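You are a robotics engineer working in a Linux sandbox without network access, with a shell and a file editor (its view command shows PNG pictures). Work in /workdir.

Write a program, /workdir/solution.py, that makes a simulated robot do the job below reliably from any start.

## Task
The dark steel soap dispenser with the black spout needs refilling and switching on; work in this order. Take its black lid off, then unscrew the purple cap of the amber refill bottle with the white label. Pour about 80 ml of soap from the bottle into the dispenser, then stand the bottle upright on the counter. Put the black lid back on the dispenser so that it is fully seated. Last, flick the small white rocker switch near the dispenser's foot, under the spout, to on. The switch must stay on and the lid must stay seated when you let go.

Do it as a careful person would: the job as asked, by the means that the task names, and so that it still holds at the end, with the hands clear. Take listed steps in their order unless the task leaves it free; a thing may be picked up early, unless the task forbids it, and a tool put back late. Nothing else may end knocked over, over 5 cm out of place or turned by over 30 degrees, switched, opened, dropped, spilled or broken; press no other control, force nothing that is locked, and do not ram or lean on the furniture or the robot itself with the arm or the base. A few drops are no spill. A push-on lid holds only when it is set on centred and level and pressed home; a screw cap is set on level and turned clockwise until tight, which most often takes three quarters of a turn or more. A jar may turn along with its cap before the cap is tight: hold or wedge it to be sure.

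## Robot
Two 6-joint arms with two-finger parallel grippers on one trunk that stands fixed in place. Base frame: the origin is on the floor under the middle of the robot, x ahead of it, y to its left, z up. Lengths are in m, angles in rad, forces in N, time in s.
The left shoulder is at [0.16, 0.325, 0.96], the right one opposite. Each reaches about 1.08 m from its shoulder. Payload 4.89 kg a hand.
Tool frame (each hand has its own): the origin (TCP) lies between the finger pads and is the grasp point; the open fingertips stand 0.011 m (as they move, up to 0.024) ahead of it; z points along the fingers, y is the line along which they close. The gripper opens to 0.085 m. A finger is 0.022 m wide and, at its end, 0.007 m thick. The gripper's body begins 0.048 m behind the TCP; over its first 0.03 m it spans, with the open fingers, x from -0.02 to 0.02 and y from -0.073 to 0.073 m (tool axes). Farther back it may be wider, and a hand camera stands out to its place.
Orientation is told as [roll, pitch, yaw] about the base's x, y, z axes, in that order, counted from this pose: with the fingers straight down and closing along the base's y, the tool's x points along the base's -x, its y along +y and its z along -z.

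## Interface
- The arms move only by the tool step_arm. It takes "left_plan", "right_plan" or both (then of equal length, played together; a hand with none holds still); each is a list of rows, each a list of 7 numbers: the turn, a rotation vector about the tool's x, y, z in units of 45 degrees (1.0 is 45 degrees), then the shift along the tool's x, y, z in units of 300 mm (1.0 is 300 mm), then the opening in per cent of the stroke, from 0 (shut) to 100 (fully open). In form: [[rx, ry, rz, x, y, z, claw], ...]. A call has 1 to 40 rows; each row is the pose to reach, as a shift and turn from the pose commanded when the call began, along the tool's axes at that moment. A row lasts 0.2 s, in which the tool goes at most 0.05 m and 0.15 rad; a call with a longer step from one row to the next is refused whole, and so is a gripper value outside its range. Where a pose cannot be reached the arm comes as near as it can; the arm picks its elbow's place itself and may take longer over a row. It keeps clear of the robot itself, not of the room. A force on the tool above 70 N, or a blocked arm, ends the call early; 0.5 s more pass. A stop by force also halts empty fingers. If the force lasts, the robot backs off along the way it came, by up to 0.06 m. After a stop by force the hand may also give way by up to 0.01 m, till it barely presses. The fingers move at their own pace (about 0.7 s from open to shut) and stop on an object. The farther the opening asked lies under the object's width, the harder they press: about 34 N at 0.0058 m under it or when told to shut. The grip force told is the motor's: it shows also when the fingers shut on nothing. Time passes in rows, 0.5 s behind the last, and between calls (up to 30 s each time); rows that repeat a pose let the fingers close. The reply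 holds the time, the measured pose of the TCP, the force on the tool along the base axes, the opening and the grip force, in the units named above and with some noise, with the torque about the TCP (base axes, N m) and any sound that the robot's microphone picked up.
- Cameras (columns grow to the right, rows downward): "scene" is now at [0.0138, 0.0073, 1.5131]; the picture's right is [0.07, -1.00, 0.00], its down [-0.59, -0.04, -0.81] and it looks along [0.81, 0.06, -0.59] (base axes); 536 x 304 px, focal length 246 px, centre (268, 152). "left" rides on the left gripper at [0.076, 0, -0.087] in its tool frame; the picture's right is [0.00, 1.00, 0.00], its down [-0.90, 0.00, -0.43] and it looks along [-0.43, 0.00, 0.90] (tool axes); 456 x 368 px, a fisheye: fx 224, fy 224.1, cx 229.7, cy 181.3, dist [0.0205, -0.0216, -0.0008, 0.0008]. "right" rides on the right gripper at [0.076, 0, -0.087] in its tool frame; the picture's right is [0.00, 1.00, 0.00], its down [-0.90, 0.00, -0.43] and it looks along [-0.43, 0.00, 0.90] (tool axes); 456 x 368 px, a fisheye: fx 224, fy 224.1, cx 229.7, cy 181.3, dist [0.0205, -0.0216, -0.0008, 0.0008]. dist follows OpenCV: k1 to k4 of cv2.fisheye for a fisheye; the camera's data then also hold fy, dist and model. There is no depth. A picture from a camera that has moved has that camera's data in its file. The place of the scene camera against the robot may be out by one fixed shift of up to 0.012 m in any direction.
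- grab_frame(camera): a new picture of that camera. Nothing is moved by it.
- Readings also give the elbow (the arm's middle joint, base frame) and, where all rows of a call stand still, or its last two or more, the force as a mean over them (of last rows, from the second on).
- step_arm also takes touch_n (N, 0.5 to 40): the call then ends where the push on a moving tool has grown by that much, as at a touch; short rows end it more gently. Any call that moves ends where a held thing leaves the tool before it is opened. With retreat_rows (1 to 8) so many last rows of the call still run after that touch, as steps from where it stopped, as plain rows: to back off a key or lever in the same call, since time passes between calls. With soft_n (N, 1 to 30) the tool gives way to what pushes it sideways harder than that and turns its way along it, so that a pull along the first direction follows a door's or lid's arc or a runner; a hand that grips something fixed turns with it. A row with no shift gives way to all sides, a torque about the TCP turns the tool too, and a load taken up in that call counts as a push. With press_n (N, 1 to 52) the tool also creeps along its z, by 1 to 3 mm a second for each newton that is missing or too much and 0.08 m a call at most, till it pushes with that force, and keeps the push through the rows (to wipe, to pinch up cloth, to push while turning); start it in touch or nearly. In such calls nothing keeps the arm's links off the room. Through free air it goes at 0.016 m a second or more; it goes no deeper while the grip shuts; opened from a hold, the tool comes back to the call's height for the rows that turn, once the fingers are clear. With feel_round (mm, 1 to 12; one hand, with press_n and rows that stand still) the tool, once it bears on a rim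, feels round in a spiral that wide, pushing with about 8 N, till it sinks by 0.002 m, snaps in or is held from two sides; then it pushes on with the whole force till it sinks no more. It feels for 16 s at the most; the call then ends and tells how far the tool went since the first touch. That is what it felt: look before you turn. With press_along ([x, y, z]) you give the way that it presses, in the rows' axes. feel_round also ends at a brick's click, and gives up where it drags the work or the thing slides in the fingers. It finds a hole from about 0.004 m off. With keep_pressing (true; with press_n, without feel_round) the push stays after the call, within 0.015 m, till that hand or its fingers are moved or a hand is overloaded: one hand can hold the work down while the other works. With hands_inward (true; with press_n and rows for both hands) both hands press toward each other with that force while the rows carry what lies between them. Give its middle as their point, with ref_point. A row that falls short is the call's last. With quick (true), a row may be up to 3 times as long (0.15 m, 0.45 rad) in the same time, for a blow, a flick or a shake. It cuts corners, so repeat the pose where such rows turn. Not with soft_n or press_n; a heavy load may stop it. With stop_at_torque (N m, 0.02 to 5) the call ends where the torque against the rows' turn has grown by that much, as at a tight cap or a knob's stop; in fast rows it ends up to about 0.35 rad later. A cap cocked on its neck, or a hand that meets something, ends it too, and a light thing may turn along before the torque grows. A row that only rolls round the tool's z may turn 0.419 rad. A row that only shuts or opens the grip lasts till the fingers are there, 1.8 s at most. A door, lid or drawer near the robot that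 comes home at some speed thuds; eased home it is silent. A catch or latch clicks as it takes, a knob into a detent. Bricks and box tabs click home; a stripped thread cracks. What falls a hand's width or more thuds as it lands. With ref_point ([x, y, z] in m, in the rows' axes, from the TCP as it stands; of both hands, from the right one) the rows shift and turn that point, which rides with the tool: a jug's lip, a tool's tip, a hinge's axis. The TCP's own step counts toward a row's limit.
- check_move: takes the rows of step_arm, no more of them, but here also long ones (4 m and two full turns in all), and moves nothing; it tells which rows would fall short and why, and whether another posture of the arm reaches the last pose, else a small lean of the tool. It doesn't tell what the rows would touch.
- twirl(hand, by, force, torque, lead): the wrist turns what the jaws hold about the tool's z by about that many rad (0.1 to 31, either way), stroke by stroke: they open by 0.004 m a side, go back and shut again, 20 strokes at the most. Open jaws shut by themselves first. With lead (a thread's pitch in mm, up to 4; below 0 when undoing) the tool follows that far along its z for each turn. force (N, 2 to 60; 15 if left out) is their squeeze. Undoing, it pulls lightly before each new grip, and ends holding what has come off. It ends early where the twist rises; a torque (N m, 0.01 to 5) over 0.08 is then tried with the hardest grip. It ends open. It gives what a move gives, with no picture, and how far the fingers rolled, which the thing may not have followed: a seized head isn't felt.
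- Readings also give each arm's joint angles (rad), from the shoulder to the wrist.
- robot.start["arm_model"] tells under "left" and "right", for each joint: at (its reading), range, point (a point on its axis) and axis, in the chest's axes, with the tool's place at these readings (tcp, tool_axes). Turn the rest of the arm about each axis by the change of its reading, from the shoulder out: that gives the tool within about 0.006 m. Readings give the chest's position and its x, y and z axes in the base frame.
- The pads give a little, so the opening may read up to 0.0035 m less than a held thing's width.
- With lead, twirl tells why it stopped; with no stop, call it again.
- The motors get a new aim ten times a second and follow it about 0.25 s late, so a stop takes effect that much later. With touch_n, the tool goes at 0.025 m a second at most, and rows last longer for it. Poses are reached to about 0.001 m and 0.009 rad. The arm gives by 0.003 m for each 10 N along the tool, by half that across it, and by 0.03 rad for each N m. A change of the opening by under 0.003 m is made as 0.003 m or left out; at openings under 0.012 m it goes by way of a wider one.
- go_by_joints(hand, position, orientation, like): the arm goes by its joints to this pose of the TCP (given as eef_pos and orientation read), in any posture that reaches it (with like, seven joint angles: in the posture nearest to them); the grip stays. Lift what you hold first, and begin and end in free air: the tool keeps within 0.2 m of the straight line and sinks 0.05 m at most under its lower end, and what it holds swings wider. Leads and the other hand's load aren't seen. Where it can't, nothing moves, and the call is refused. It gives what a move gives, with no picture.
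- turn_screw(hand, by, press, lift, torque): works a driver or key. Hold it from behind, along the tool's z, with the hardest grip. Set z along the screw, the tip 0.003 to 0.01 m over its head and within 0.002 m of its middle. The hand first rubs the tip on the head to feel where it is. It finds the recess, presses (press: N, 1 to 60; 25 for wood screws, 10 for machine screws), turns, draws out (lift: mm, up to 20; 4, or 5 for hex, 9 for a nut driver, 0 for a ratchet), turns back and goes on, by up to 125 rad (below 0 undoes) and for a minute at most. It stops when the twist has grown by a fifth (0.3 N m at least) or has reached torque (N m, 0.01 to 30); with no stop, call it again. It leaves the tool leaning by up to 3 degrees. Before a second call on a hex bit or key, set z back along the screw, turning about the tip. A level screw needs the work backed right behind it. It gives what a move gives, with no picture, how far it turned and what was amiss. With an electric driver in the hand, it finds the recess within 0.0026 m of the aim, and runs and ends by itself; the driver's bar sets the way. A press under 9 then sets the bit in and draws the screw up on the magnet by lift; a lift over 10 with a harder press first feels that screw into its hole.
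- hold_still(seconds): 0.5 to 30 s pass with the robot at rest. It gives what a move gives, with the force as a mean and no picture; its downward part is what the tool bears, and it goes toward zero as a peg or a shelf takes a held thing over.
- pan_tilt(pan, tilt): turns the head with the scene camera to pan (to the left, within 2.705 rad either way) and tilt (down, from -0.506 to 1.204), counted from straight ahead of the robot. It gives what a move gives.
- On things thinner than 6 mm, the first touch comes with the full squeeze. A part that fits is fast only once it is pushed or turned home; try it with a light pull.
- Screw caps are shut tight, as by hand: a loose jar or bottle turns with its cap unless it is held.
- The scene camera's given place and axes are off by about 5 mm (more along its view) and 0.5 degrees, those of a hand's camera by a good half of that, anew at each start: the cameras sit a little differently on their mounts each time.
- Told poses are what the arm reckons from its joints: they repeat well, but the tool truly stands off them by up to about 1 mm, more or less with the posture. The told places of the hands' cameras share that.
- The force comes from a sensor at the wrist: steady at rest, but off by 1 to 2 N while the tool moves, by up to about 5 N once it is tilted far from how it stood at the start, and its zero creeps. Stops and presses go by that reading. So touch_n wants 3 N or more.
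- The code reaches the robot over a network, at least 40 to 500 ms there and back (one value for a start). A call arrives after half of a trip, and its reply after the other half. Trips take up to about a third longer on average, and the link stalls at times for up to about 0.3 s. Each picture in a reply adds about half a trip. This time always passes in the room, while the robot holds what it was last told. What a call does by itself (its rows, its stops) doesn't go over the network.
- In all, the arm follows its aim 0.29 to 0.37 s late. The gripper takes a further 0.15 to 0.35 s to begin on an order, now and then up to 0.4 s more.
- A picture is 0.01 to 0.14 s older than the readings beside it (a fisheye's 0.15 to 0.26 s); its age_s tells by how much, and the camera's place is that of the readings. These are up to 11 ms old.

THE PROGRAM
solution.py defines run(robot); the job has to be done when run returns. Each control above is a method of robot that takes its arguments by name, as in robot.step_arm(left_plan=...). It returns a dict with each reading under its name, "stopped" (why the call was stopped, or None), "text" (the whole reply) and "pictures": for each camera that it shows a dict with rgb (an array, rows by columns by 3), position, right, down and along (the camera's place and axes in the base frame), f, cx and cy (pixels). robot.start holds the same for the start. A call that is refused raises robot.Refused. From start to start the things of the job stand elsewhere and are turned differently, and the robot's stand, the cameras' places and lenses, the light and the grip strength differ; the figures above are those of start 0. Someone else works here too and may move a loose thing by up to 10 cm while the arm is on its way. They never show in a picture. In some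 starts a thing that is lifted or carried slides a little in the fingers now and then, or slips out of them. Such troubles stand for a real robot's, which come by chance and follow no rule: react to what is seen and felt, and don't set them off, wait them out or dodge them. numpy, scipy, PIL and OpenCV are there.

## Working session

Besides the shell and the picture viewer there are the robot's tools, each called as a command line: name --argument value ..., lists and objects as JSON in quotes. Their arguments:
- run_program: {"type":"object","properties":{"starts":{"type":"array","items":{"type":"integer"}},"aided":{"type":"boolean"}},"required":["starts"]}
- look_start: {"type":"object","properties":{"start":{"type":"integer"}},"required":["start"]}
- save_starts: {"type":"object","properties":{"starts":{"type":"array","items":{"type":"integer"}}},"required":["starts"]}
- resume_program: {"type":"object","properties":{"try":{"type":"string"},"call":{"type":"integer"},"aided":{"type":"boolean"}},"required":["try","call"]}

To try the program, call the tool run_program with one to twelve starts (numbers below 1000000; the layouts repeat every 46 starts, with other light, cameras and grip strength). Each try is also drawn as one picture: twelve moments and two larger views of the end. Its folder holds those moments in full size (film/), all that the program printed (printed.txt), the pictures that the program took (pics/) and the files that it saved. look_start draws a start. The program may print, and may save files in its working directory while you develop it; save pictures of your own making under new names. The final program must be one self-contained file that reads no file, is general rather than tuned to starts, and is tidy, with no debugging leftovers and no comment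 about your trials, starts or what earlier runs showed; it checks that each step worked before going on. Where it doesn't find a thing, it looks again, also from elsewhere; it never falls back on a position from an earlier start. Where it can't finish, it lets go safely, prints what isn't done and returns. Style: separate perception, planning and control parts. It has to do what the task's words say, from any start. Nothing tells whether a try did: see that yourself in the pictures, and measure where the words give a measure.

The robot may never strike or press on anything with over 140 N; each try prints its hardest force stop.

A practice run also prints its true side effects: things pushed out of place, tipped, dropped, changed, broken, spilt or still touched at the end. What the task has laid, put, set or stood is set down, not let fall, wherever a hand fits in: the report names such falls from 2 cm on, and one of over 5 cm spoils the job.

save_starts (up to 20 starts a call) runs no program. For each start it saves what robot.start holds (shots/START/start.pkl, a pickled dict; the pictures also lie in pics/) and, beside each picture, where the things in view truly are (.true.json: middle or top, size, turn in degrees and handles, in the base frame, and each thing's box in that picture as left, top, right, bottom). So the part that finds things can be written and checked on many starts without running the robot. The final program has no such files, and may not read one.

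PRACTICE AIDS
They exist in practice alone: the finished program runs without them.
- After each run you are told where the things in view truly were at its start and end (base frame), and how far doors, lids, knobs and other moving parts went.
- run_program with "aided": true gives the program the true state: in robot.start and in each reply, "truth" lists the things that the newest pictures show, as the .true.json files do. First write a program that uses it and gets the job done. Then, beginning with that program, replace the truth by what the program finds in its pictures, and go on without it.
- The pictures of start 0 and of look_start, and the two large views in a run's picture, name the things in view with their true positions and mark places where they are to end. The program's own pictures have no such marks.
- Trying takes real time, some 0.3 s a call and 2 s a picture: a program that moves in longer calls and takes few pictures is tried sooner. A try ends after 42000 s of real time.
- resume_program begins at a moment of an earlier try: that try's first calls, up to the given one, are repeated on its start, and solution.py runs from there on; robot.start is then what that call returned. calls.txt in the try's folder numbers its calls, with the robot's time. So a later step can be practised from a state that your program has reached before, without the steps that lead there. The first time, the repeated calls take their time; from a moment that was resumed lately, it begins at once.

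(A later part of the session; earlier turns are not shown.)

```bash
cd /workdir; sed -n 1,420p solution.py
```

```text
"""Refill the soap dispenser and switch it on.

The right hand works from the side: it steadies the dispenser, pours, and flicks the switch.
The left hand works from above: it handles the lid and the cap, and holds or turns the dispenser.

Parts: geometry, perception (pictures to poses), planning (poses to collision-free motions),
control (motions to robot calls), and the job that ties them together.
"""

import contextlib
import itertools
import re
from dataclasses import dataclass, field, replace
from functools import cached_property

import cv2
import numpy as np
from scipy import ndimage
from scipy.spatial import ConvexHull
from scipy.spatial.distance import cdist
from scipy.spatial.transform import Rotation

# ======================================================================================
# Geometry
# ======================================================================================

UP = np.array([0.0, 0.0, 1.0])
FINGERS_DOWN = np.diag([-1.0, 1.0, -1.0])
deg = np.radians


def unit(vectors):
    vectors = np.asarray(vectors, float)
    return vectors / (np.linalg.norm(vectors, axis=-1, keepdims=True) + 1e-15)


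def wrap(angle):
    return (angle + np.pi) % (2 * np.pi) - np.pi


def heading(azimuth):
    return np.array([np.cos(azimuth), np.sin(azimuth), 0.0])


def azimuth_of(vector):
    return np.arctan2(vector[1], vector[0])


def turn(vector):
    """Rotation matrix of a rotation vector."""
    return cv2.Rodrigues(np.asarray(vector, float))[0]


def turn_vector(matrix):
    return Rotation.from_matrix(matrix).as_rotvec()


def axes_along(z, x):
    """Right-handed axes with the given z, and with x as near the given one as can be."""
    z = unit(z)
    x = unit(x - z * (z @ x))
    return np.column_stack([x, np.cross(z, x), z])


@dataclass(frozen=True, eq=False)
class Pose:
    at: np.ndarray
    axes: np.ndarray = field(default_factory=lambda: np.eye(3))

    @staticmethod
    def standing(at, yaw=0.0):
        return Pose(np.asarray(at, float), turn(UP * yaw))

    @property
    def yaw(self):
        return azimuth_of(self.axes[:, 0])

    @property
    def lean(self):
        return np.arccos(np.clip(self.axes[2, 2], -1, 1))

    def point(self, local):
        return np.asarray(local, float) @ self.axes.T + self.at

    def local(self, points):
        return (np.asarray(points, float) - self.at) @ self.axes

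    def __matmul__(self, other):
        return Pose(self.point(other.at), self.axes @ other.axes)

    def inverse(self):
        return Pose(-self.at @ self.axes, self.axes.T)

    def shifted(self, shift):
        return Pose(self.at + shift, self.axes)

    def raised(self, height):
        return self.shifted(UP * height)

    def backed(self, distance):
        return self.shifted(-distance * self.axes[:, 2])

    def turned(self, vector, about=None):
        about = self.at if about is None else about
        return Pose(about + turn(vector) @ (self.at - about), turn(vector) @ self.axes)

    def gap_to(self, other):
        """Distance and angle to another pose."""
        cosine = (np.trace(self.axes.T @ other.axes) - 1) / 2
        return np.linalg.norm(other.at - self.at), np.arccos(np.clip(cosine, -1, 1))

    def line_to(self, goal, stride=0.04, swing=0.13):
        """Evenly spaced poses up to and including the goal."""
        rotation = turn_vector(self.axes.T @ goal.axes)
        count = max(1, int(np.ceil(max(np.linalg.norm(goal.at - self.at) / stride, np.linalg.norm(rotation) / swing))))
        return [Pose(self.at + (goal.at - self.at) * part, self.axes @ turn(rotation * part))
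                for part in np.arange(1, count + 1) / count]


# ======================================================================================
# Perception: shapes
# ======================================================================================

class Solid:
    """The convex hull of some points, rounded outward. `shade` is +1 for a part that is darker
    than what lies round it, -1 for a brighter one, and 0 where it may be either."""

    def __init__(self, core, rounding, shade=0):
        self.core, self.rounding, self.shade = np.asarray(core, float), rounding, shade
        planes = np.unique(ConvexHull(self.core).equations.round(5), axis=0)
        self.normals, self.offsets = planes[:, :3], planes[:, 3] - rounding

    @staticmethod
    def box(x, y, z, rounding, shade=0):
        spans = [(min(span) + rounding, max(span) - rounding) for span in (x, y, z)]
        return Solid(list(itertools.product(*spans)), rounding, shade)

    @staticmethod
    def drum(radii, z, rounding, shade=0, x=0.0):
        levels = (z[0] + rounding, z[1] - rounding)
        return Solid(np.vstack([ring(np.subtract(radii, rounding), level, x) for level in levels]), rounding, shade)

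    def outline(self, eye, spacing):
        """Points on the silhouette as seen from `eye`, with their outward normals."""
        middle = self.core.mean(axis=0)
        seen = (self.core - eye) @ axes_along(middle - eye, np.array([0.48, 0.6, 0.64]))
        flat = 1000 * seen[:, :2] / np.maximum(seen[:, 2:], 1e-3)
        order = cv2.convexHull(flat.astype(np.float32), returnPoints=False).ravel()
        points, normals = trace(self.core[np.r_[order, order[0]]], eye, spacing, middle)
        return points + self.rounding * normals, normals

    def hides(self, eye, points):
        slope = (points - eye) @ self.normals.T
        reach = -(self.normals @ eye + self.offsets) / np.where(np.abs(slope) < 1e-9, 1e-9, slope)
        enters = np.where(slope <= -1e-9, reach, 0).max(axis=1)
        leaves = np.where(slope > -1e-9, reach, 1).min(axis=1)
        return enters < np.minimum(leaves, 1)


class Crease:
    """A line on a thing's surface; `shade` compares its inner side with its outer one."""

    def __init__(self, corners, shade=0, closed=True):
        self.corners, self.shade = np.vstack([corners, corners[:1]]) if closed else np.array(corners), shade

    def outline(self, eye, spacing):
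        return trace(self.corners, eye, spacing, self.corners.mean(axis=0))

    def hides(self, eye, points):
        return np.zeros(len(points), bool)


class Brow(Crease):
    """The edge of a glossy top face, which shows only above the wall that is turned to the eye."""

    def outline(self, eye, spacing):
        points, normals = super().outline(eye, spacing)
        shown = (unit(points - self.corners.mean(axis=0)) * unit(eye - points)).sum(axis=1) > 0.1
        return points[shown], normals[shown]


def ring(radii, z, x=0.0, count=48):
    angles = np.arange(count) * 2 * np.pi / count
    return np.column_stack([x + radii[0] * np.cos(angles), radii[-1] * np.sin(angles), np.full(count, z)])


def trace(corners, eye, spacing, inside):
    """Samples along a line, evenly spaced as the eye sees it, and normals across the line of sight."""
    sides = np.diff(corners, axis=0)
    across = np.cross(unit(corners[:-1] + sides / 2 - eye), sides)
    ends = np.r_[0, np.cumsum(np.linalg.norm(across, axis=1) + 1e-12)]
    marks = np.arange(spacing / 2, ends[-1], spacing)
    index = np.searchsorted(ends, marks) - 1
    points = corners[index] + sides[index] * ((marks - ends[index]) / np.diff(ends)[index])[:, None]
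    normals = unit(across[index])
    return points, normals * np.sign(((points - inside) * normals).sum(axis=1, keepdims=True))


@dataclass
class Shape:
    """The parts whose outlines are matched, and further ones that only hide them."""
    parts: list
    covers: list = field(default_factory=list)

    def edges(self, pose, eye, spacing=0.004):
        """Visible outline points, their outward normals (both in the base frame) and their shades.
        A dark part shows no edge in front of another dark one."""
        eye = pose.local(eye)
        found = []
        for part in self.parts:
            points, normals = part.outline(eye, spacing)
            probes = points + 0.0005 * normals + 0.002 * unit(eye - points)
            shown = np.ones(len(points), bool)
            for other in self.parts + self.covers:
                if other is not part:
                    both_dark = part.shade > 0 and other.shade > 0 and isinstance(part, Solid)
                    shown &= ~other.hides(eye, eye + (probes - eye) * (10 if both_dark else 1))
            found.append(np.column_stack([points, normals, np.full(len(points), part.shade)])[shown])
        found = np.vstack(found)
        return pose.point(found[:, :3]), found[:, 3:6] @ pose.axes.T, found[:, 6]


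# The dispenser's frame lies on the counter under the middle of its lid, with x along the spout.
BODY_X, BODY_RADIUS, RIM_HEIGHT = 0.003, 0.036, 0.150
LID_RADII, LID_HEIGHT = (0.028, 0.035), 0.014
LID_PROFILE = ((0.0, 0.0), (0.0005, 0.0115), (0.0025, 0.0138))  # (inset, height)
SPOUT_TOP = 0.172
SWITCH_X, SWITCH_Z = 0.045, 0.030
# The bottle's frame lies in the middle of its foot; its profile is given as (radius, height).
BOTTLE_PROFILE = ((0.030, 0.0), (0.033, 0.004), (0.033, 0.115), (0.0324, 0.133), (0.0313, 0.142), (0.0281, 0.150),
                  (0.0125, 0.180))
BOTTLE_RADIUS, MOUTH_HEIGHT = 0.033, 0.198
BOTTLE_FLOOR, ML_PER_METRE = 0.006, 3050.0
# How many millilitres stay in the bottle at a tilt, in degrees.
RETAINED = ((1, 125), (4, 121), (7, 118), (12, 115), (16, 112), (24, 108), (38, 104), (63, 100), (88, 96), (125, 90),
            (220, 85), (320, 80))
CAP_RADIUS, CAP_BOTTOM, CAP_TOP = 0.0169, 0.186, 0.2003


def lid_solid(bottom, shade, upside_down=False):
    return Solid(np.vstack([ring(np.subtract(LID_RADII, inset), bottom + (LID_HEIGHT - z if upside_down else z))
                            for inset, z in LID_PROFILE]), 0.0, shade)


SPOUT = Solid.box((0.031, 0.1074), (-0.0166, 0.0166), (0.1526, 0.1715), 0.004, shade=1)
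SWITCH = Solid.box((0.037, SWITCH_X), (-0.007, 0.007), (SWITCH_Z - 0.010, SWITCH_Z + 0.010), 0.001, shade=-1)
OPEN_DISPENSER = Shape(
    parts=[Solid.drum([0.0354], (0, 0.1495), 0.001, x=BODY_X), SPOUT, SWITCH,
           Solid.box((0.034, 0.041), (-0.0143, 0.0143), (0.118, 0.157), 0.001, shade=1),
           Crease(ring([0.0338], 0.1508, BODY_X), shade=1), Crease(ring([0.0363], 0.1508, BODY_X), shade=-1)],
    covers=[Solid.drum([0.0325], (0.148, 0.1494), 0.0, shade=1, x=BODY_X)])
CLOSED_DISPENSER = Shape(OPEN_DISPENSER.parts + [lid_solid(RIM_HEIGHT, shade=1)], OPEN_DISPENSER.covers)
COLUMN = Shape([Solid.drum([0.035], (0, 0.158), 0.002)])
LID = Shape([lid_solid(0.0, shade=0), Brow(ring(np.subtract(LID_RADII, 0.0013), 0.0113), shade=-1)])
UPTURNED_LID = Shape([lid_solid(0.0, shade=0, upside_down=True), Brow(ring(LID_RADII, LID_HEIGHT), shade=-1)])

BOTTLE_BODY = Solid(np.vstack([ring([radius], z) for radius, z in BOTTLE_PROFILE]), 0.0)
COLLAR = Solid.drum([0.0165], (0.180, 0.1826), 0.0012)
NECK = Solid.drum([0.0134], (0.181, MOUTH_HEIGHT), 0.0003)
CAPPED_BOTTLE = Shape([BOTTLE_BODY, COLLAR, Solid.drum([CAP_RADIUS], (CAP_BOTTOM, CAP_TOP), 0.001)], [NECK])
OPEN_BOTTLE = Shape([BOTTLE_BODY, COLLAR, NECK])
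CAP = Shape([Solid.drum([CAP_RADIUS], (0, CAP_TOP - CAP_BOTTOM), 0.001)])

WIDE_OPEN, FINGER_HALF_WIDTH = 0.085, 0.011
OPEN_FINGERS = Shape([crease for side in (-1, 1) for crease in (
    Crease([(0.0097, side * y, z)
            for y, z in ((0.0451, 0.0101), (0.0505, 0.0101), (0.0505, -0.0249), (0.0451, -0.0249))]),
    Crease([(x, side * 0.0429, z) for x, z in ((0.007, 0.0114), (-0.0109, 0.0114), (-0.0109, -0.02))], closed=False))])


def finger_reach(width):
    """How far the fingertips stand ahead of the TCP at an opening."""
    return 0.024 - 0.057 * (1 - np.sqrt(1 - np.clip((width / 2 - 0.005) / 0.057, -1, 1) ** 2))


def hand_solids(width):
    """Generous solids round the pads, the links and the palm, in the tool's frame."""
    tip, half = finger_reach(width), width / 2
    solids = [Solid.box((-0.03, 0.034), (-0.04, 0.04), (-0.10, -0.06), 0.002)]
    for side in (-1, 1):
        pad = (side * half, side * (half + 0.010))
        solids.append(Solid.box((-0.012, 0.012), pad, (tip - 0.04, tip + 0.001), 0.001))
        links = [(half - 0.001, tip - 0.038), (half + 0.012, tip - 0.028), (half + 0.028, tip - 0.046),
                 (0.068, -0.08), (0.003, -0.08)]
        solids.append(Solid([(x, side * y, z) for x in (-0.018, 0.018) for y, z in links], 0.002))
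    return solids


# ======================================================================================
# Perception: pictures and outline fitting
# ======================================================================================

VIVID = 2.5  # how much more a change of hue counts as an edge than one of brightness


def sample(image, pixels, mode=cv2.INTER_LINEAR):
    """Image values at pixel positions of any shape; zero outside the picture."""
    grid = np.asarray(pixels, np.float32).reshape(-1, 2)
    count = len(grid)
    grid = np.pad(grid, ((0, 256 - count % 256), (0, 0))).reshape(-1, 256, 2)
    values = cv2.remap(image, grid, None, mode).reshape(-1, *image.shape[2:])[:count]
    return values.reshape(np.shape(pixels)[:-1] + image.shape[2:])


class View:
    """One picture with its camera. A hand's view also knows the tool's pose and opening,
    and `mount`, the camera's offset from its told place in the tool's axes."""

    def __init__(self, picture, tool=None, width=None, mount=np.zeros(3)):
        self.rgb = np.asarray(picture["rgb"])
        self.tool, self.width = tool, width
        self.axes = np.column_stack([picture["right"], picture["down"], picture["along"]])
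        self.eye = np.array(picture["position"], float) + (tool.axes @ mount if tool else 0)
        self.focal = np.array([picture["f"], picture.get("fy", picture["f"])])
        self.centre = np.array([picture["cx"], picture["cy"]]) - 0.5
        self.bending = picture["dist"] if picture.get("model") == "fisheye" else None
        self.colour = cv2.GaussianBlur(self.rgb.astype(np.float32), (0, 0), 0.7)
        grey = self.colour.mean(axis=2, keepdims=True)
        self.vivid = grey + VIVID * (self.colour - grey)
        self.light = cv2.GaussianBlur(self.colour.mean(axis=2), (0, 0), 4) + 30
        self.usable = self.find_usable()

    def bend(self, angle):
        square = angle * angle
        k1, k2, k3, k4 = self.bending
        return angle * (1 + square * (k1 + square * (k2 + square * (k3 + square * k4))))

    def project(self, points):
        local = (np.asarray(points, float) - self.eye) @ self.axes
        if self.bending is None:
            return local[..., :2] / np.maximum(local[..., 2:], 1e-3) * self.focal + self.centre
        radial = np.hypot(local[..., :1], local[..., 1:2]) + 1e-12
        angle = np.minimum(np.arctan2(radial, local[..., 2:]), 1.5)
        return local[..., :2] / radial * self.bend(angle) * self.focal + self.centre

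    def find_usable(self):
        """Mask of the pixels inside the lens circle that the camera's own hand does not cover."""
        usable = np.zeros(self.rgb.shape[:2], np.uint8)
        usable[3:-3, 3:-3] = 1
        if self.tool is not None:
            rows, columns = np.indices(usable.shape)
            usable[np.hypot(columns - self.centre[0], rows - self.centre[1]) > 0.51 * usable.shape[1]] = 0
            for solid in hand_solids(self.width):
                self.blank(usable, solid, self.tool)
        return usable

    def blank(self, mask, solid, pose):
        points, _ = solid.outline(pose.local(self.eye), 0.002)
        cv2.fillPoly(mask, [np.round(self.project(pose.point(points))).astype(np.int32)], 0)

    def blank_shape(self, mask, shape, pose):
        for part in shape.parts:
            if isinstance(part, Solid):
                self.blank(mask, part, pose)

    def blank_balls(self, balls):
        for *centre, radius in balls:
            offset = np.array(centre) - self.eye
            if offset @ self.axes[:, 2] > radius:
                rim = Pose(np.array(centre), axes_along(offset, self.axes[:, 0])).point(ring([radius], 0.0, count=16))
                cv2.fillPoly(self.usable, [np.round(self.project(rim)).astype(np.int32)], 0)

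    def sees(self, pixels):
        return sample(self.usable, pixels, cv2.INTER_NEAREST) > 0

    @cached_property
    def edge_maps(self):
        """For eight directions, how much more edge runs across it near each pixel than round about."""
        smooth = cv2.GaussianBlur(self.vivid, (0, 0), 0.7)
        slope_x, slope_y = (cv2.Sobel(smooth, cv2.CV_32F, *order) / 8 for order in ((1, 0), (0, 1)))
        slopes = [np.linalg.norm(slope_x * np.cos(angle) + slope_y * np.sin(angle), axis=2) / self.light
                  for angle in np.arange(8) * np.pi / 8]
        maps = []
        for index, slope in enumerate(slopes):
            clean = np.maximum(slope - 0.7 * slopes[index - 4], 0).astype(np.float32)
            edge = clean / (clean + 0.03)
            maps.append((cv2.GaussianBlur(edge, (0, 0), 1.0) - 0.7 * cv2.GaussianBlur(edge, (0, 0), 6)) * self.usable)
        return np.array(maps)

    def tint(self, plus, minus):
        """How far one colour channel exceeds another, against the brightness."""
        return (self.colour[..., plus] - self.colour[..., minus]) / (self.colour.sum(axis=2) + 40) * self.usable

    def across(self, points, normals):
        """Where outline points lie in the picture, their normals there, and pixels per metre across."""
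        pixels = self.project(points)
        along = unit(self.project(points + 1e-4 * np.cross(normals, unit(points - self.eye))) - pixels)
        outward = np.stack([-along[:, 1], along[:, 0]], axis=-1)
        scale = ((self.project(points + 1e-4 * normals) - pixels) * outward).sum(axis=1) / 1e-4
        return pixels, outward * np.sign(scale)[:, None], np.abs(scale)

    def contrast(self, pixels, outward, shades, offsets):
        """Edge strength at some offsets along each outward normal; the wrong shade counts less."""
        along = np.stack([-outward[:, 1], outward[:, 0]], axis=-1)[:, None]
        spots = pixels[:, None] + outward[:, None] * offsets[None, :, None]
        half = outward[:, None] / 2
        step = sum(sample(self.vivid, spots + along * k + half) - sample(self.vivid, spots + along * k - half)
                   for k in (-1.5, 0, 1.5)) / 3
        strength = np.linalg.norm(step, axis=-1) / (sample(self.light, pixels)[:, None] + 1)
        return strength * np.where(step.sum(axis=-1) * shades[:, None] < 0, 0.25, 1)

    def nearest_edges(self, pixels, outward, shades, reach):
        """Offset to the best edge within `reach` pixels of each point, and how clear it is (0 to 1)."""
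        offsets = np.arange(-reach - 0.25, reach + 0.26, 0.25)
        strength = self.contrast(pixels, outward, shades, offsets)
        before, middle, after = strength[:, :-2], strength[:, 1:-1], strength[:, 2:]
        clarity = np.where((middle >= before) & (middle > after), middle ** 2 / (middle ** 2 + 0.07 ** 2), 0)
        best = (clarity * np.sqrt(np.sqrt(middle)) * np.exp(-0.5 * (offsets[1:-1] / reach) ** 2)).argmax(axis=1)
        pick = np.arange(len(pixels)), best
        curve = np.minimum(before[pick] + after[pick] - 2 * middle[pick], -1e-6)
        return offsets[best + 1] + 0.125 * np.clip((before[pick] - after[pick]) / curve, -1, 1), clarity[pick]


@dataclass
class Match:
    pose: Pose
    score: float  # share of the visible outline that lies on clear edges
    shown: float  # share of the outline that the pictures show
```

run_program --starts '[87,90,82,100,111]'

```text
start 87: the program ran to its end; ended at 447 s after 202 calls; force stops 0; side effects: none; picture: runs/044_start87/film.png
truly, at the start (base frame, m): sensor soap dispenser middle [0.906, 0.187, 0.961], turned 151.0 degrees; soap refill bottle middle [0.931, -0.155, 0.974], turned -160.0 degrees; counter top [1.08, -0.38, 0.875], turned -180.0 degrees
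truly, at the end (base frame, m): sensor soap dispenser middle [0.906, 0.184, 0.961], turned 148.0 degrees; soap refill bottle middle [0.91, -0.135, 0.974], turned -158.0 degrees; counter top [1.08, -0.38, 0.875], turned -180.0 degrees; dispenser lid middle [0.887, 0.152, 1.032], turned 148.0 degrees; water jug middle [0.882, 0.428, 0.945], turned 20.0 degrees; bottle cap middle [0.766, 0.151, 0.883], turned -165.0 degrees
truly, parts that move: care chest top drawer slides from 0 (shut) to 360 (open) mm: 0 at the start, 0 to 0 on the way, 0 at the end; care chest middle drawer slides from 0 (shut) to 360 (open) mm: 0 at the start, 0 to 0 on the way, 0 at the end; hair dryer switch slides from 0 (shut) to 22 (open) mm: 0 at the start, 0 to 0 on the way, 0 at the end; flosser dial turns from 0 (shut) to 160 (open) degrees: 0 at the start, 0 to 0 on the way, 0 at the end; jet button slides from 0 (shut) to 3 (open) mm: -0 at the start, -0 to -0 on the way, -0 at the end; dispenser switch turns from -9 (shut) to 9 (open) degrees: -9 at the start, -9 to 9 on the way, 9 at the end; makeup chest top drawer slides from 0 (shut) to 360 (open) mm: 0 at the start, 0 to 0 on the way, 0 at the end; makeup chest middle drawer slides from 0 (shut) to 360 (open) mm: 0 at the start, 0 to 0 on the way, 0 at the end

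start 90: the program ran to its end; ended at 495 s after 270 calls; force stops 0; side effects: none; picture: runs/044_start90/film.png
truly, at the start (base frame, m): sensor soap dispenser middle [0.871, 0.167, 0.961], turned -35.0 degrees; soap refill bottle middle [0.7, -0.078, 0.974], turned -93.0 degrees; counter top [1.03, -0.38, 0.875], turned -180.0 degrees; bottle cap middle [0.7, -0.078, 1.068], turned -93.0 degrees
truly, at the end (base frame, m): sensor soap dispenser middle [0.872, 0.168, 0.961], turned -37.0 degrees; soap refill bottle middle [0.88, 0.002, 0.974], turned -154.0 degrees; counter top [1.03, -0.38, 0.875], turned -180.0 degrees; dispenser lid middle [0.894, 0.197, 1.032], turned -37.0 degrees; water jug middle [0.832, 0.428, 0.945], turned 20.0 degrees; bottle cap middle [0.697, 0.412, 0.883], turned -168.0 degrees
truly, parts that move: care chest top drawer slides from 0 (shut) to 360 (open) mm: 0 at the start, 0 to 0 on the way, 0 at the end; flosser dial turns from 0 (shut) to 160 (open) degrees: 0 at the start, 0 to 0 on the way, 0 at the end; hair dryer switch slides from 0 (shut) to 22 (open) mm: 0 at the start, 0 to 0 on the way, 0 at the end; care chest middle drawer slides from 0 (shut) to 360 (open) mm: 0 at the start, 0 to 0 on the way, 0 at the end; makeup chest top drawer slides from 0 (shut) to 360 (open) mm: 0 at the start, 0 to 0 on the way, 0 at the end; dispenser switch turns from -9 (shut) to 9 (open) degrees: -9 at the start, -9 to 9 on the way, 9 at the end; roller switch turns from -9 (shut) to 9 (open) degrees: -9 at the start, -9 to -9 on the way, -9 at the end; roller set lid turns from 0 (shut) to 100 (open) degrees: -0 at the start, -0 to -0 on the way, -0 at the end

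start 82: the program ran to its end; ended at 472 s after 225 calls; force stops 0; side effects: none; picture: runs/044_start82/film.png
truly, at the start (base frame, m): sensor soap dispenser middle [0.724, 0.123, 0.961], turned 161.0 degrees; soap refill bottle middle [0.809, -0.343, 0.974], turned -101.0 degrees; counter top [0.98, -0.33, 0.875], turned -180.0 degrees; dispenser lid middle [0.712, 0.087, 1.032], turned 161.0 degrees; bottle cap middle [0.809, -0.343, 1.068], turned -101.0 degrees
truly, at the end (base frame, m): sensor soap dispenser middle [0.722, 0.123, 0.961], turned 161.0 degrees; soap refill bottle middle [0.808, -0.343, 0.974], turned -159.0 degrees; counter top [0.98, -0.33, 0.875], turned -180.0 degrees; dispenser lid middle [0.71, 0.088, 1.032], turned 157.0 degrees; water jug middle [0.782, 0.478, 0.945], turned 20.0 degrees
truly, parts that move: care chest top drawer slides from 0 (shut) to 360 (open) mm: 0 at the start, 0 to 0 on the way, 0 at the end; care chest middle drawer slides from 0 (shut) to 360 (open) mm: 0 at the start, 0 to 0 on the way, 0 at the end; roller switch turns from -9 (shut) to 9 (open) degrees: -9 at the start, -9 to -9 on the way, -9 at the end; hair dryer switch slides from 0 (shut) to 22 (open) mm: 0 at the start, 0 to 0 on the way, 0 at the end; dispenser switch turns from -9 (shut) to 9 (open) degrees: -9 at the start, -9 to 9 on the way, 9 at the end; jet button slides from 0 (shut) to 3 (open) mm: -0 at the start, -0 to -0 on the way, -0 at the end; makeup chest top drawer slides from 0 (shut) to 360 (open) mm: 0 at the start, 0 to 0 on the way, 0 at the end; makeup chest middle drawer slides from 0 (shut) to 360 (open) mm: 0 at the start, 0 to 0 on the way, 0 at the end

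start 100: the program ran to its end; ended at 409 s after 205 calls; force stops 0; side effects: none; picture: runs/044_start100/film.png
truly, at the start (base frame, m): sensor soap dispenser middle [0.722, 0.099, 0.961], turned -59.0 degrees; soap refill bottle middle [0.801, -0.17, 0.974], turned 153.0 degrees; counter top [1.03, -0.38, 0.875], turned 180.0 degrees; bottle cap middle [0.801, -0.17, 1.068], turned 153.0 degrees
truly, at the end (base frame, m): sensor soap dispenser middle [0.723, 0.098, 0.961], turned -61.0 degrees; soap refill bottle middle [0.82, -0.172, 0.974], turned 153.0 degrees; counter top [1.03, -0.38, 0.875], turned 180.0 degrees; dispenser switch middle [0.719, 0.096, 0.905], turned to 9.0 degrees (shut -9.0, open 9.0); dispenser lid middle [0.756, 0.116, 1.032], turned -59.0 degrees; water jug middle [0.832, 0.428, 0.945], turned 20.0 degrees; bottle cap middle [0.699, 0.509, 0.883], turned 100.0 degrees
truly, parts that move: makeup chest top drawer slides from 0 (shut) to 360 (open) mm: 0 at the start, 0 to 0 on the way, 0 at the end; dispenser switch turns from -9 (shut) to 9 (open) degrees: -9 at the start, -9 to 9 on the way, 9 at the end; roller switch turns from -9 (shut) to 9 (open) degrees: -9 at the start, -9 to -9 on the way, -9 at the end; makeup chest middle drawer slides from 0 (shut) to 360 (open) mm: 0 at the start, 0 to 0 on the way, 0 at the end; care chest top drawer slides from 0 (shut) to 360 (open) mm: 0 at the start, 0 to 0 on the way, -0 at the end; care chest middle drawer slides from 0 (shut) to 360 (open) mm: 0 at the start, 0 to 0 on the way, 0 at the end; hair dryer switch slides from 0 (shut) to 22 (open) mm: 0 at the start, 0 to 0 on the way, 0 at the end; jet button slides from 0 (shut) to 3 (open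) mm: -0 at the start, -0 to -0 on the way, -0 at the end

start 111: the program ran to its end; ended at 465 s after 236 calls; force stops 0; side effects: none; picture: runs/044_start111/film.png
truly, at the start (base frame, m): sensor soap dispenser middle [0.782, 0.145, 0.961], turned 71.0 degrees; soap refill bottle middle [0.772, -0.054, 0.974], turned -69.0 degrees; counter top [0.98, -0.38, 0.875], turned -180.0 degrees
truly, at the end (base frame, m): sensor soap dispenser middle [0.783, 0.143, 0.961], turned 71.0 degrees; soap refill bottle middle [0.771, -0.455, 0.974], turned -164.0 degrees; counter top [0.98, -0.38, 0.875], turned -180.0 degrees; dispenser lid middle [0.748, 0.155, 1.032], turned 69.0 degrees; water jug middle [0.782, 0.428, 0.945], turned 20.0 degrees; bottle cap middle [0.656, 0.092, 0.883], turned 123.0 degrees; silver ring middle [0.916, -0.428, 0.882], turned 180.0 degrees
truly, parts that move: care chest top drawer slides from 0 (shut) to 360 (open) mm: 0 at the start, 0 to 0 on the way, 0 at the end; care chest middle drawer slides from 0 (shut) to 360 (open) mm: 0 at the start, 0 to 0 on the way, 0 at the end; hair dryer switch slides from 0 (shut) to 22 (open) mm: 0 at the start, 0 to 0 on the way, 0 at the end; flosser dial turns from 0 (shut) to 160 (open) degrees: 0 at the start, 0 to 0 on the way, 0 at the end; makeup chest top drawer slides from 0 (shut) to 360 (open) mm: 0 at the start, 0 to 0 on the way, 0 at the end; dispenser switch turns from -9 (shut) to 9 (open) degrees: -9 at the start, -9 to 9 on the way, 9 at the end; roller switch turns from -9 (shut) to 9 (open) degrees: -9 at the start, -9 to -9 on the way, -9 at the end; makeup chest middle drawer slides from 0 (shut) to 360 (open) mm: 0 at the start, 0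 to 0 on the way, 0 at the end
```

```bash
cd /workdir/runs; for d in 044_*; do echo == $d; cat $d/printed.txt; tail -n 3 $d/calls.txt; done
```

```text
== 044_start100
203 402.6 s step_arm
204 402.9 s grab_frame
205 408.4 s step_arm
== 044_start111
234 460.8 s step_arm
235 461.1 s grab_frame
236 464.5 s step_arm
== 044_start82
223 467.3 s step_arm
224 467.6 s grab_frame
225 471.6 s step_arm
== 044_start87
200 442.8 s step_arm
201 443.1 s grab_frame
202 446.9 s step_arm
== 044_start90
268 489.8 s step_arm
269 490.0 s grab_frame
270 494.7 s step_arm
```

View /workdir/runs/044_start111/film.png

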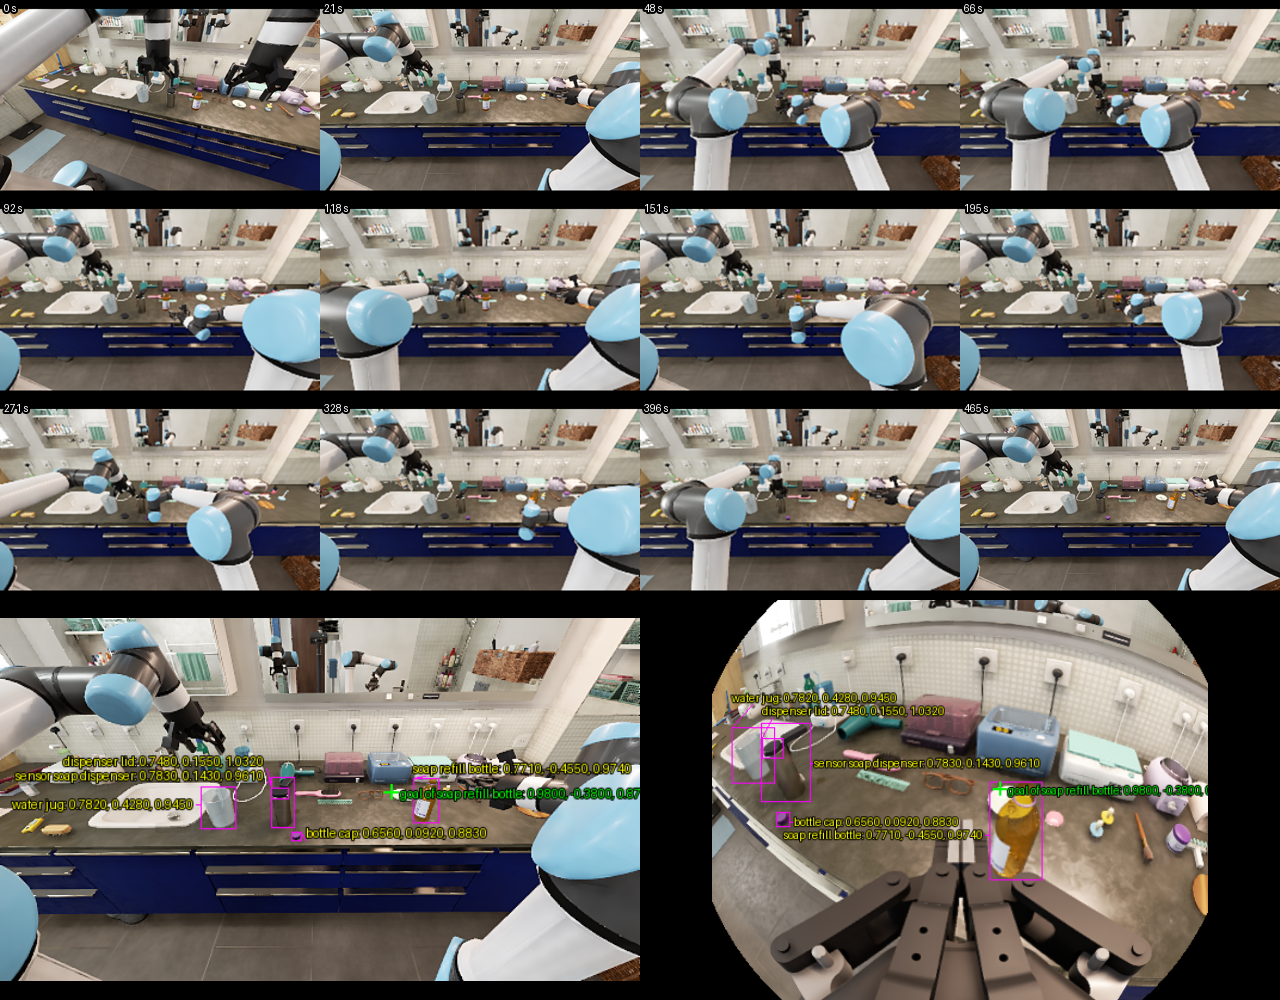

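View /workdir/runs/044_start90/film.png

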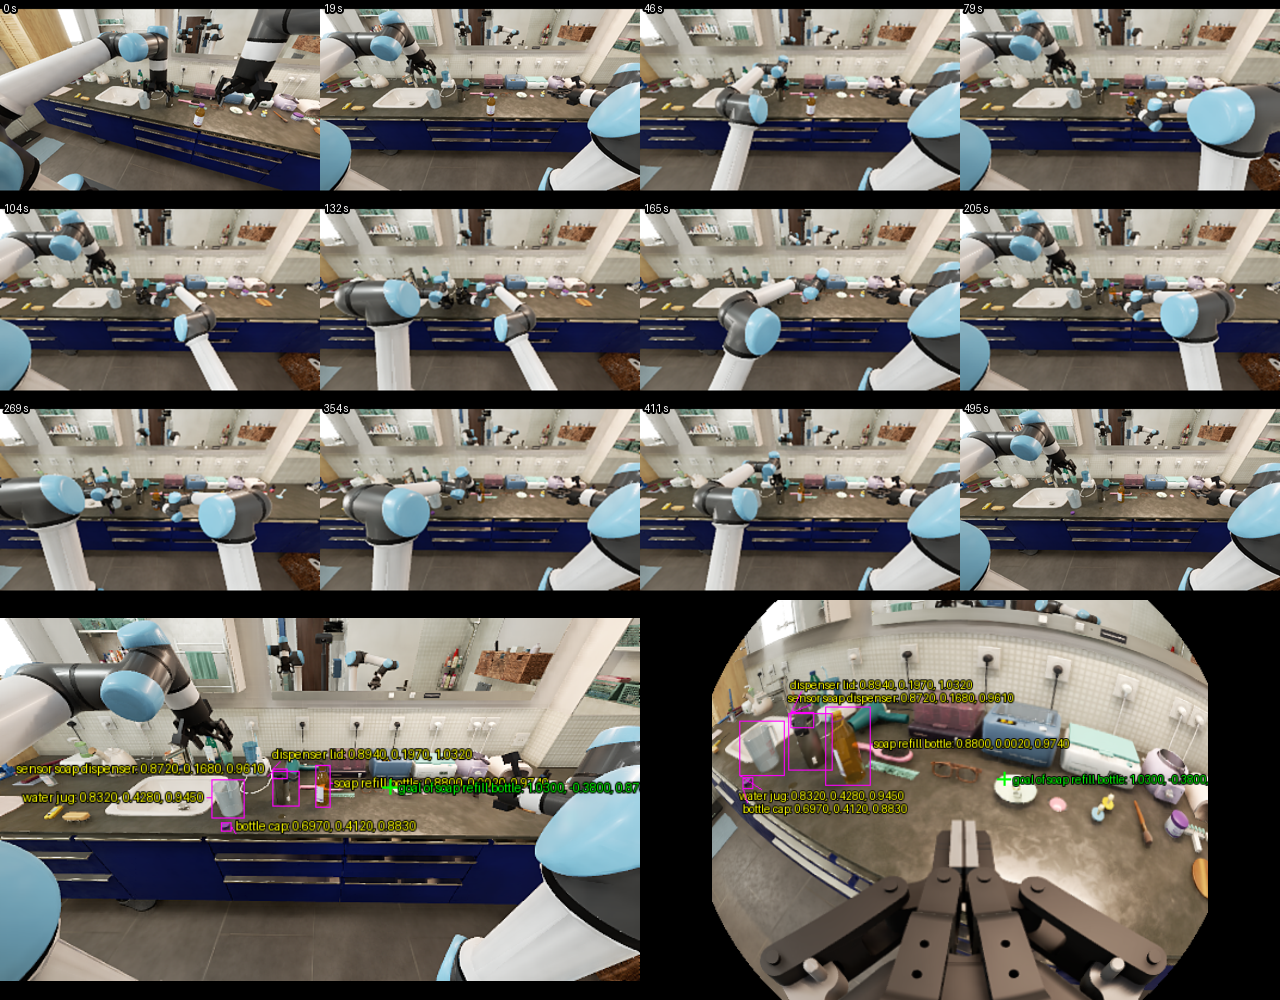

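run_program --starts '[89,123,134,147,158,175]'

```text
start 89: the program ran to its end; ended at 558 s after 243 calls; force stops 0; side effects: none; picture: runs/045_start89/film.png
truly, at the start (base frame, m): sensor soap dispenser middle [0.816, -0.044, 0.961], turned 157.0 degrees; soap refill bottle middle [0.827, -0.343, 0.974], turned 160.0 degrees; counter top [1.03, -0.38, 0.875], turned -180.0 degrees
truly, at the end (base frame, m): sensor soap dispenser middle [0.815, -0.047, 0.961], turned 155.0 degrees; soap refill bottle middle [0.907, -0.281, 0.974], turned 169.0 degrees; counter top [1.03, -0.38, 0.875], turned -180.0 degrees; water jug middle [0.832, 0.428, 0.945], turned 20.0 degrees; bottle cap middle [0.695, 0.178, 0.883], turned 166.0 degrees; dispenser lid middle [0.799, -0.081, 1.032], turned 156.0 degrees
truly, parts that move: makeup chest top drawer slides from 0 (shut) to 360 (open) mm: 0 at the start, 0 to 0 on the way, 0 at the end; care chest top drawer slides from 0 (shut) to 360 (open) mm: 0 at the start, 0 to 0 on the way, 0 at the end; roller switch turns from -9 (shut) to 9 (open) degrees: -9 at the start, -9 to -9 on the way, -9 at the end; care chest middle drawer slides from 0 (shut) to 360 (open) mm: 0 at the start, 0 to 0 on the way, 0 at the end; dispenser switch turns from -9 (shut) to 9 (open) degrees: -9 at the start, -9 to 9 on the way, 9 at the end; makeup chest middle drawer slides from 0 (shut) to 360 (open) mm: 0 at the start, 0 to 0 on the way, 0 at the end; roller set lid turns from 0 (shut) to 100 (open) degrees: -0 at the start, -0 to -0 on the way, -0 at the end; cleaner button slides from 0 (shut) to 3 (open) mm: -0 at the start, -0 to -0 on the way, -0 at the end

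start 123: the program ran to its end; ended at 434 s after 206 calls; force stops 0; side effects: none; picture: runs/045_start123/film.png
truly, at the start (base frame, m): sensor soap dispenser middle [0.857, 0.133, 0.961], turned -153.0 degrees; soap refill bottle middle [0.774, -0.301, 0.974], turned 172.0 degrees; counter top [1.08, -0.33, 0.875], turned -180.0 degrees; bottle cap middle [0.774, -0.301, 1.068], turned 172.0 degrees
truly, at the end (base frame, m): sensor soap dispenser middle [0.858, 0.13, 0.961], turned -153.0 degrees; soap refill bottle middle [0.773, -0.303, 0.974], turned 173.0 degrees; counter top [1.08, -0.33, 0.875], turned -180.0 degrees; bottle cap middle [0.769, 0.354, 0.883], turned 176.0 degrees; dispenser lid middle [0.875, 0.097, 1.032], turned -149.0 degrees; water jug middle [0.882, 0.478, 0.945], turned 20.0 degrees
truly, parts that move: makeup chest top drawer slides from 0 (shut) to 360 (open) mm: 0 at the start, 0 to 0 on the way, 0 at the end; makeup chest middle drawer slides from 0 (shut) to 360 (open) mm: 0 at the start, 0 to 0 on the way, 0 at the end; cleaner lid turns from 0 (shut) to 100 (open) degrees: -0 at the start, -0 to -0 on the way, -0 at the end; roller switch turns from -9 (shut) to 9 (open) degrees: -9 at the start, -9 to -9 on the way, -9 at the end; care chest top drawer slides from 0 (shut) to 360 (open) mm: 0 at the start, 0 to 0 on the way, 0 at the end; care chest middle drawer slides from 0 (shut) to 360 (open) mm: 0 at the start, 0 to 0 on the way, 0 at the end; hair dryer switch slides from 0 (shut) to 22 (open) mm: 0 at the start, 0 to 0 on the way, 0 at the end; dispenser switch turns from -9 (shut) to 9 (open) degrees: -9 at the start, -9 to 9 on the way, 9 at the end

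start 134: the program ran to its end; ended at 404 s after 177 calls; force stops 0; side effects: none; picture: runs/045_start134/film.png
truly, at the start (base frame, m): sensor soap dispenser middle [0.685, 0.123, 0.961], turned -139.0 degrees; soap refill bottle middle [0.718, -0.166, 0.974], turned 108.0 degrees; counter top [0.98, -0.38, 0.875], turned -180.0 degrees; dispenser lid middle [0.71, 0.095, 1.032], turned -139.0 degrees; bottle cap middle [0.718, -0.166, 1.068], turned 108.0 degrees
truly, at the end (base frame, m): sensor soap dispenser middle [0.687, 0.122, 0.961], turned -140.0 degrees; soap refill bottle middle [0.717, -0.168, 0.974], turned 109.0 degrees; counter top [0.98, -0.38, 0.875], turned -180.0 degrees; dispenser lid middle [0.711, 0.093, 1.032], turned -139.0 degrees; water jug middle [0.782, 0.428, 0.945], turned 20.0 degrees
truly, parts that move: dispenser switch turns from -9 (shut) to 9 (open) degrees: -9 at the start, -9 to 9 on the way, 9 at the end; care chest top drawer slides from 0 (shut) to 360 (open) mm: 0 at the start, 0 to 0 on the way, 0 at the end; care chest middle drawer slides from 0 (shut) to 360 (open) mm: 0 at the start, 0 to 0 on the way, 0 at the end; hair dryer switch slides from 0 (shut) to 22 (open) mm: 0 at the start, 0 to 0 on the way, 0 at the end; flosser dial turns from 0 (shut) to 160 (open) degrees: 0 at the start, 0 to 0 on the way, 0 at the end; makeup chest top drawer slides from 0 (shut) to 360 (open) mm: 0 at the start, 0 to 0 on the way, 0 at the end; makeup chest middle drawer slides from 0 (shut) to 360 (open) mm: 0 at the start, 0 to 0 on the way, 0 at the end; roller switch turns from -9 (shut) to 9 (open) degrees: -9 at the start, -9 to -9 on the way, -9 at the end

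start 147: the program ran to its end; ended at 386 s after 203 calls; force stops 0; side effects: none; picture: runs/045_start147/film.png
truly, at the start (base frame, m): sensor soap dispenser middle [0.814, 0.197, 0.961], turned -179.0 degrees; soap refill bottle middle [0.722, -0.293, 0.974], turned -33.0 degrees; counter top [1.03, -0.33, 0.875], turned -180.0 degrees; bottle cap middle [0.722, -0.293, 1.068], turned -33.0 degrees
truly, at the end (base frame, m): sensor soap dispenser middle [0.812, 0.197, 0.961], turned -178.0 degrees; soap refill bottle middle [0.723, -0.294, 0.974], turned -33.0 degrees; counter top [1.03, -0.33, 0.875], turned -180.0 degrees; dispenser lid middle [0.813, 0.16, 1.032], turned -178.0 degrees; water jug middle [0.832, 0.478, 0.945], turned 20.0 degrees; bottle cap middle [0.706, 0.151, 0.883], turned -122.0 degrees
truly, parts that move: care chest top drawer slides from 0 (shut) to 360 (open) mm: 0 at the start, 0 to 0 on the way, 0 at the end; care chest middle drawer slides from 0 (shut) to 360 (open) mm: 0 at the start, 0 to 0 on the way, 0 at the end; roller switch turns from -9 (shut) to 9 (open) degrees: -9 at the start, -9 to -9 on the way, -9 at the end; hair dryer switch slides from 0 (shut) to 22 (open) mm: 0 at the start, 0 to 0 on the way, 0 at the end; jet button slides from 0 (shut) to 3 (open) mm: -0 at the start, -0 to -0 on the way, -0 at the end; dispenser switch turns from -9 (shut) to 9 (open) degrees: -9 at the start, -9 to 9 on the way, 9 at the end; flosser dial turns from 0 (shut) to 160 (open) degrees: 0 at the start, 0 to 0 on the way, 0 at the end; makeup chest top drawer slides from 0 (shut) to 360 (open) mm: 0 at the start, 0 to 0 on the way, 0 at the end

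start 158: the program ran to its end; ended at 409 s after 202 calls; force stops 0; side effects: none; picture: runs/045_start158/film.png
truly, at the start (base frame, m): sensor soap dispenser middle [0.76, 0.101, 0.961], turned 49.0 degrees; soap refill bottle middle [0.736, -0.174, 0.974], turned -108.0 degrees; counter top [0.98, -0.33, 0.875], turned 180.0 degrees; dispenser lid middle [0.732, 0.126, 1.032], turned 49.0 degrees
truly, at the end (base frame, m): sensor soap dispenser middle [0.759, 0.103, 0.961], turned 50.0 degrees; soap refill bottle middle [0.735, -0.474, 0.974], turned 167.0 degrees; counter top [0.98, -0.33, 0.875], turned 180.0 degrees; dispenser lid middle [0.731, 0.127, 1.032], turned 50.0 degrees; water jug middle [0.782, 0.478, 0.945], turned 20.0 degrees; bottle cap middle [0.807, 0.196, 0.883], turned -88.0 degrees
truly, parts that move: care chest top drawer slides from 0 (shut) to 360 (open) mm: 0 at the start, 0 to 0 on the way, 0 at the end; care chest middle drawer slides from 0 (shut) to 360 (open) mm: 0 at the start, 0 to 0 on the way, 0 at the end; roller switch turns from -9 (shut) to 9 (open) degrees: -9 at the start, -9 to -9 on the way, -9 at the end; flosser dial turns from 0 (shut) to 160 (open) degrees: 0 at the start, 0 to 0 on the way, 0 at the end; hair dryer switch slides from 0 (shut) to 22 (open) mm: 0 at the start, 0 to 0 on the way, 0 at the end; makeup chest top drawer slides from 0 (shut) to 360 (open) mm: 0 at the start, 0 to 0 on the way, 0 at the end; makeup chest middle drawer slides from 0 (shut) to 360 (open) mm: 0 at the start, 0 to 0 on the way, 0 at the end; dispenser switch turns from -9 (shut) to 9 (open) degrees: -9 at the start, -9 to 9 on the way, 9 at the end

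start 175: the program ran to its end; ended at 443 s after 201 calls; force stops 0; side effects: none; picture: runs/045_start175/film.png
truly, at the start (base frame, m): sensor soap dispenser middle [0.733, 0.156, 0.961], turned 97.0 degrees; soap refill bottle middle [0.765, -0.033, 0.974], turned -19.0 degrees; counter top [0.98, -0.38, 0.875], turned 180.0 degrees; dispenser lid middle [0.696, 0.151, 1.032], turned 97.0 degrees; water jug middle [0.782, 0.428, 0.945], turned 20.0 degrees; bottle cap middle [0.765, -0.033, 1.068], turned -19.0 degrees
truly, at the end (base frame, m): sensor soap dispenser middle [0.733, 0.151, 0.961], turned 95.0 degrees; soap refill bottle middle [0.883, 0.146, 0.974], turned -2.0 degrees; counter top [0.98, -0.38, 0.875], turned 180.0 degrees; dispenser lid middle [0.696, 0.148, 1.032], turned 94.0 degrees; water jug middle [0.782, 0.428, 0.945], turned 20.0 degrees; silver ring middle [0.916, -0.428, 0.882], turned 180.0 degrees
truly, parts that move: care chest top drawer slides from 0 (shut) to 360 (open) mm: 0 at the start, 0 to 0 on the way, 0 at the end; care chest middle drawer slides from 0 (shut) to 360 (open) mm: 0 at the start, 0 to 0 on the way, 0 at the end; flosser dial turns from 0 (shut) to 160 (open) degrees: 0 at the start, 0 to 0 on the way, 0 at the end; makeup chest top drawer slides from 0 (shut) to 360 (open) mm: 0 at the start, 0 to 0 on the way, 0 at the end; roller switch turns from -9 (shut) to 9 (open) degrees: -9 at the start, -9 to -9 on the way, -9 at the end; dispenser switch turns from -9 (shut) to 9 (open) degrees: -9 at the start, -9 to 9 on the way, 9 at the end; hair dryer switch slides from 0 (shut) to 22 (open) mm: 0 at the start, 0 to 0 on the way, 0 at the end; roller set lid turns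 from 0 (shut) to 100 (open) degrees: -0 at the start, -0 to -0 on the way, -0 at the end
```

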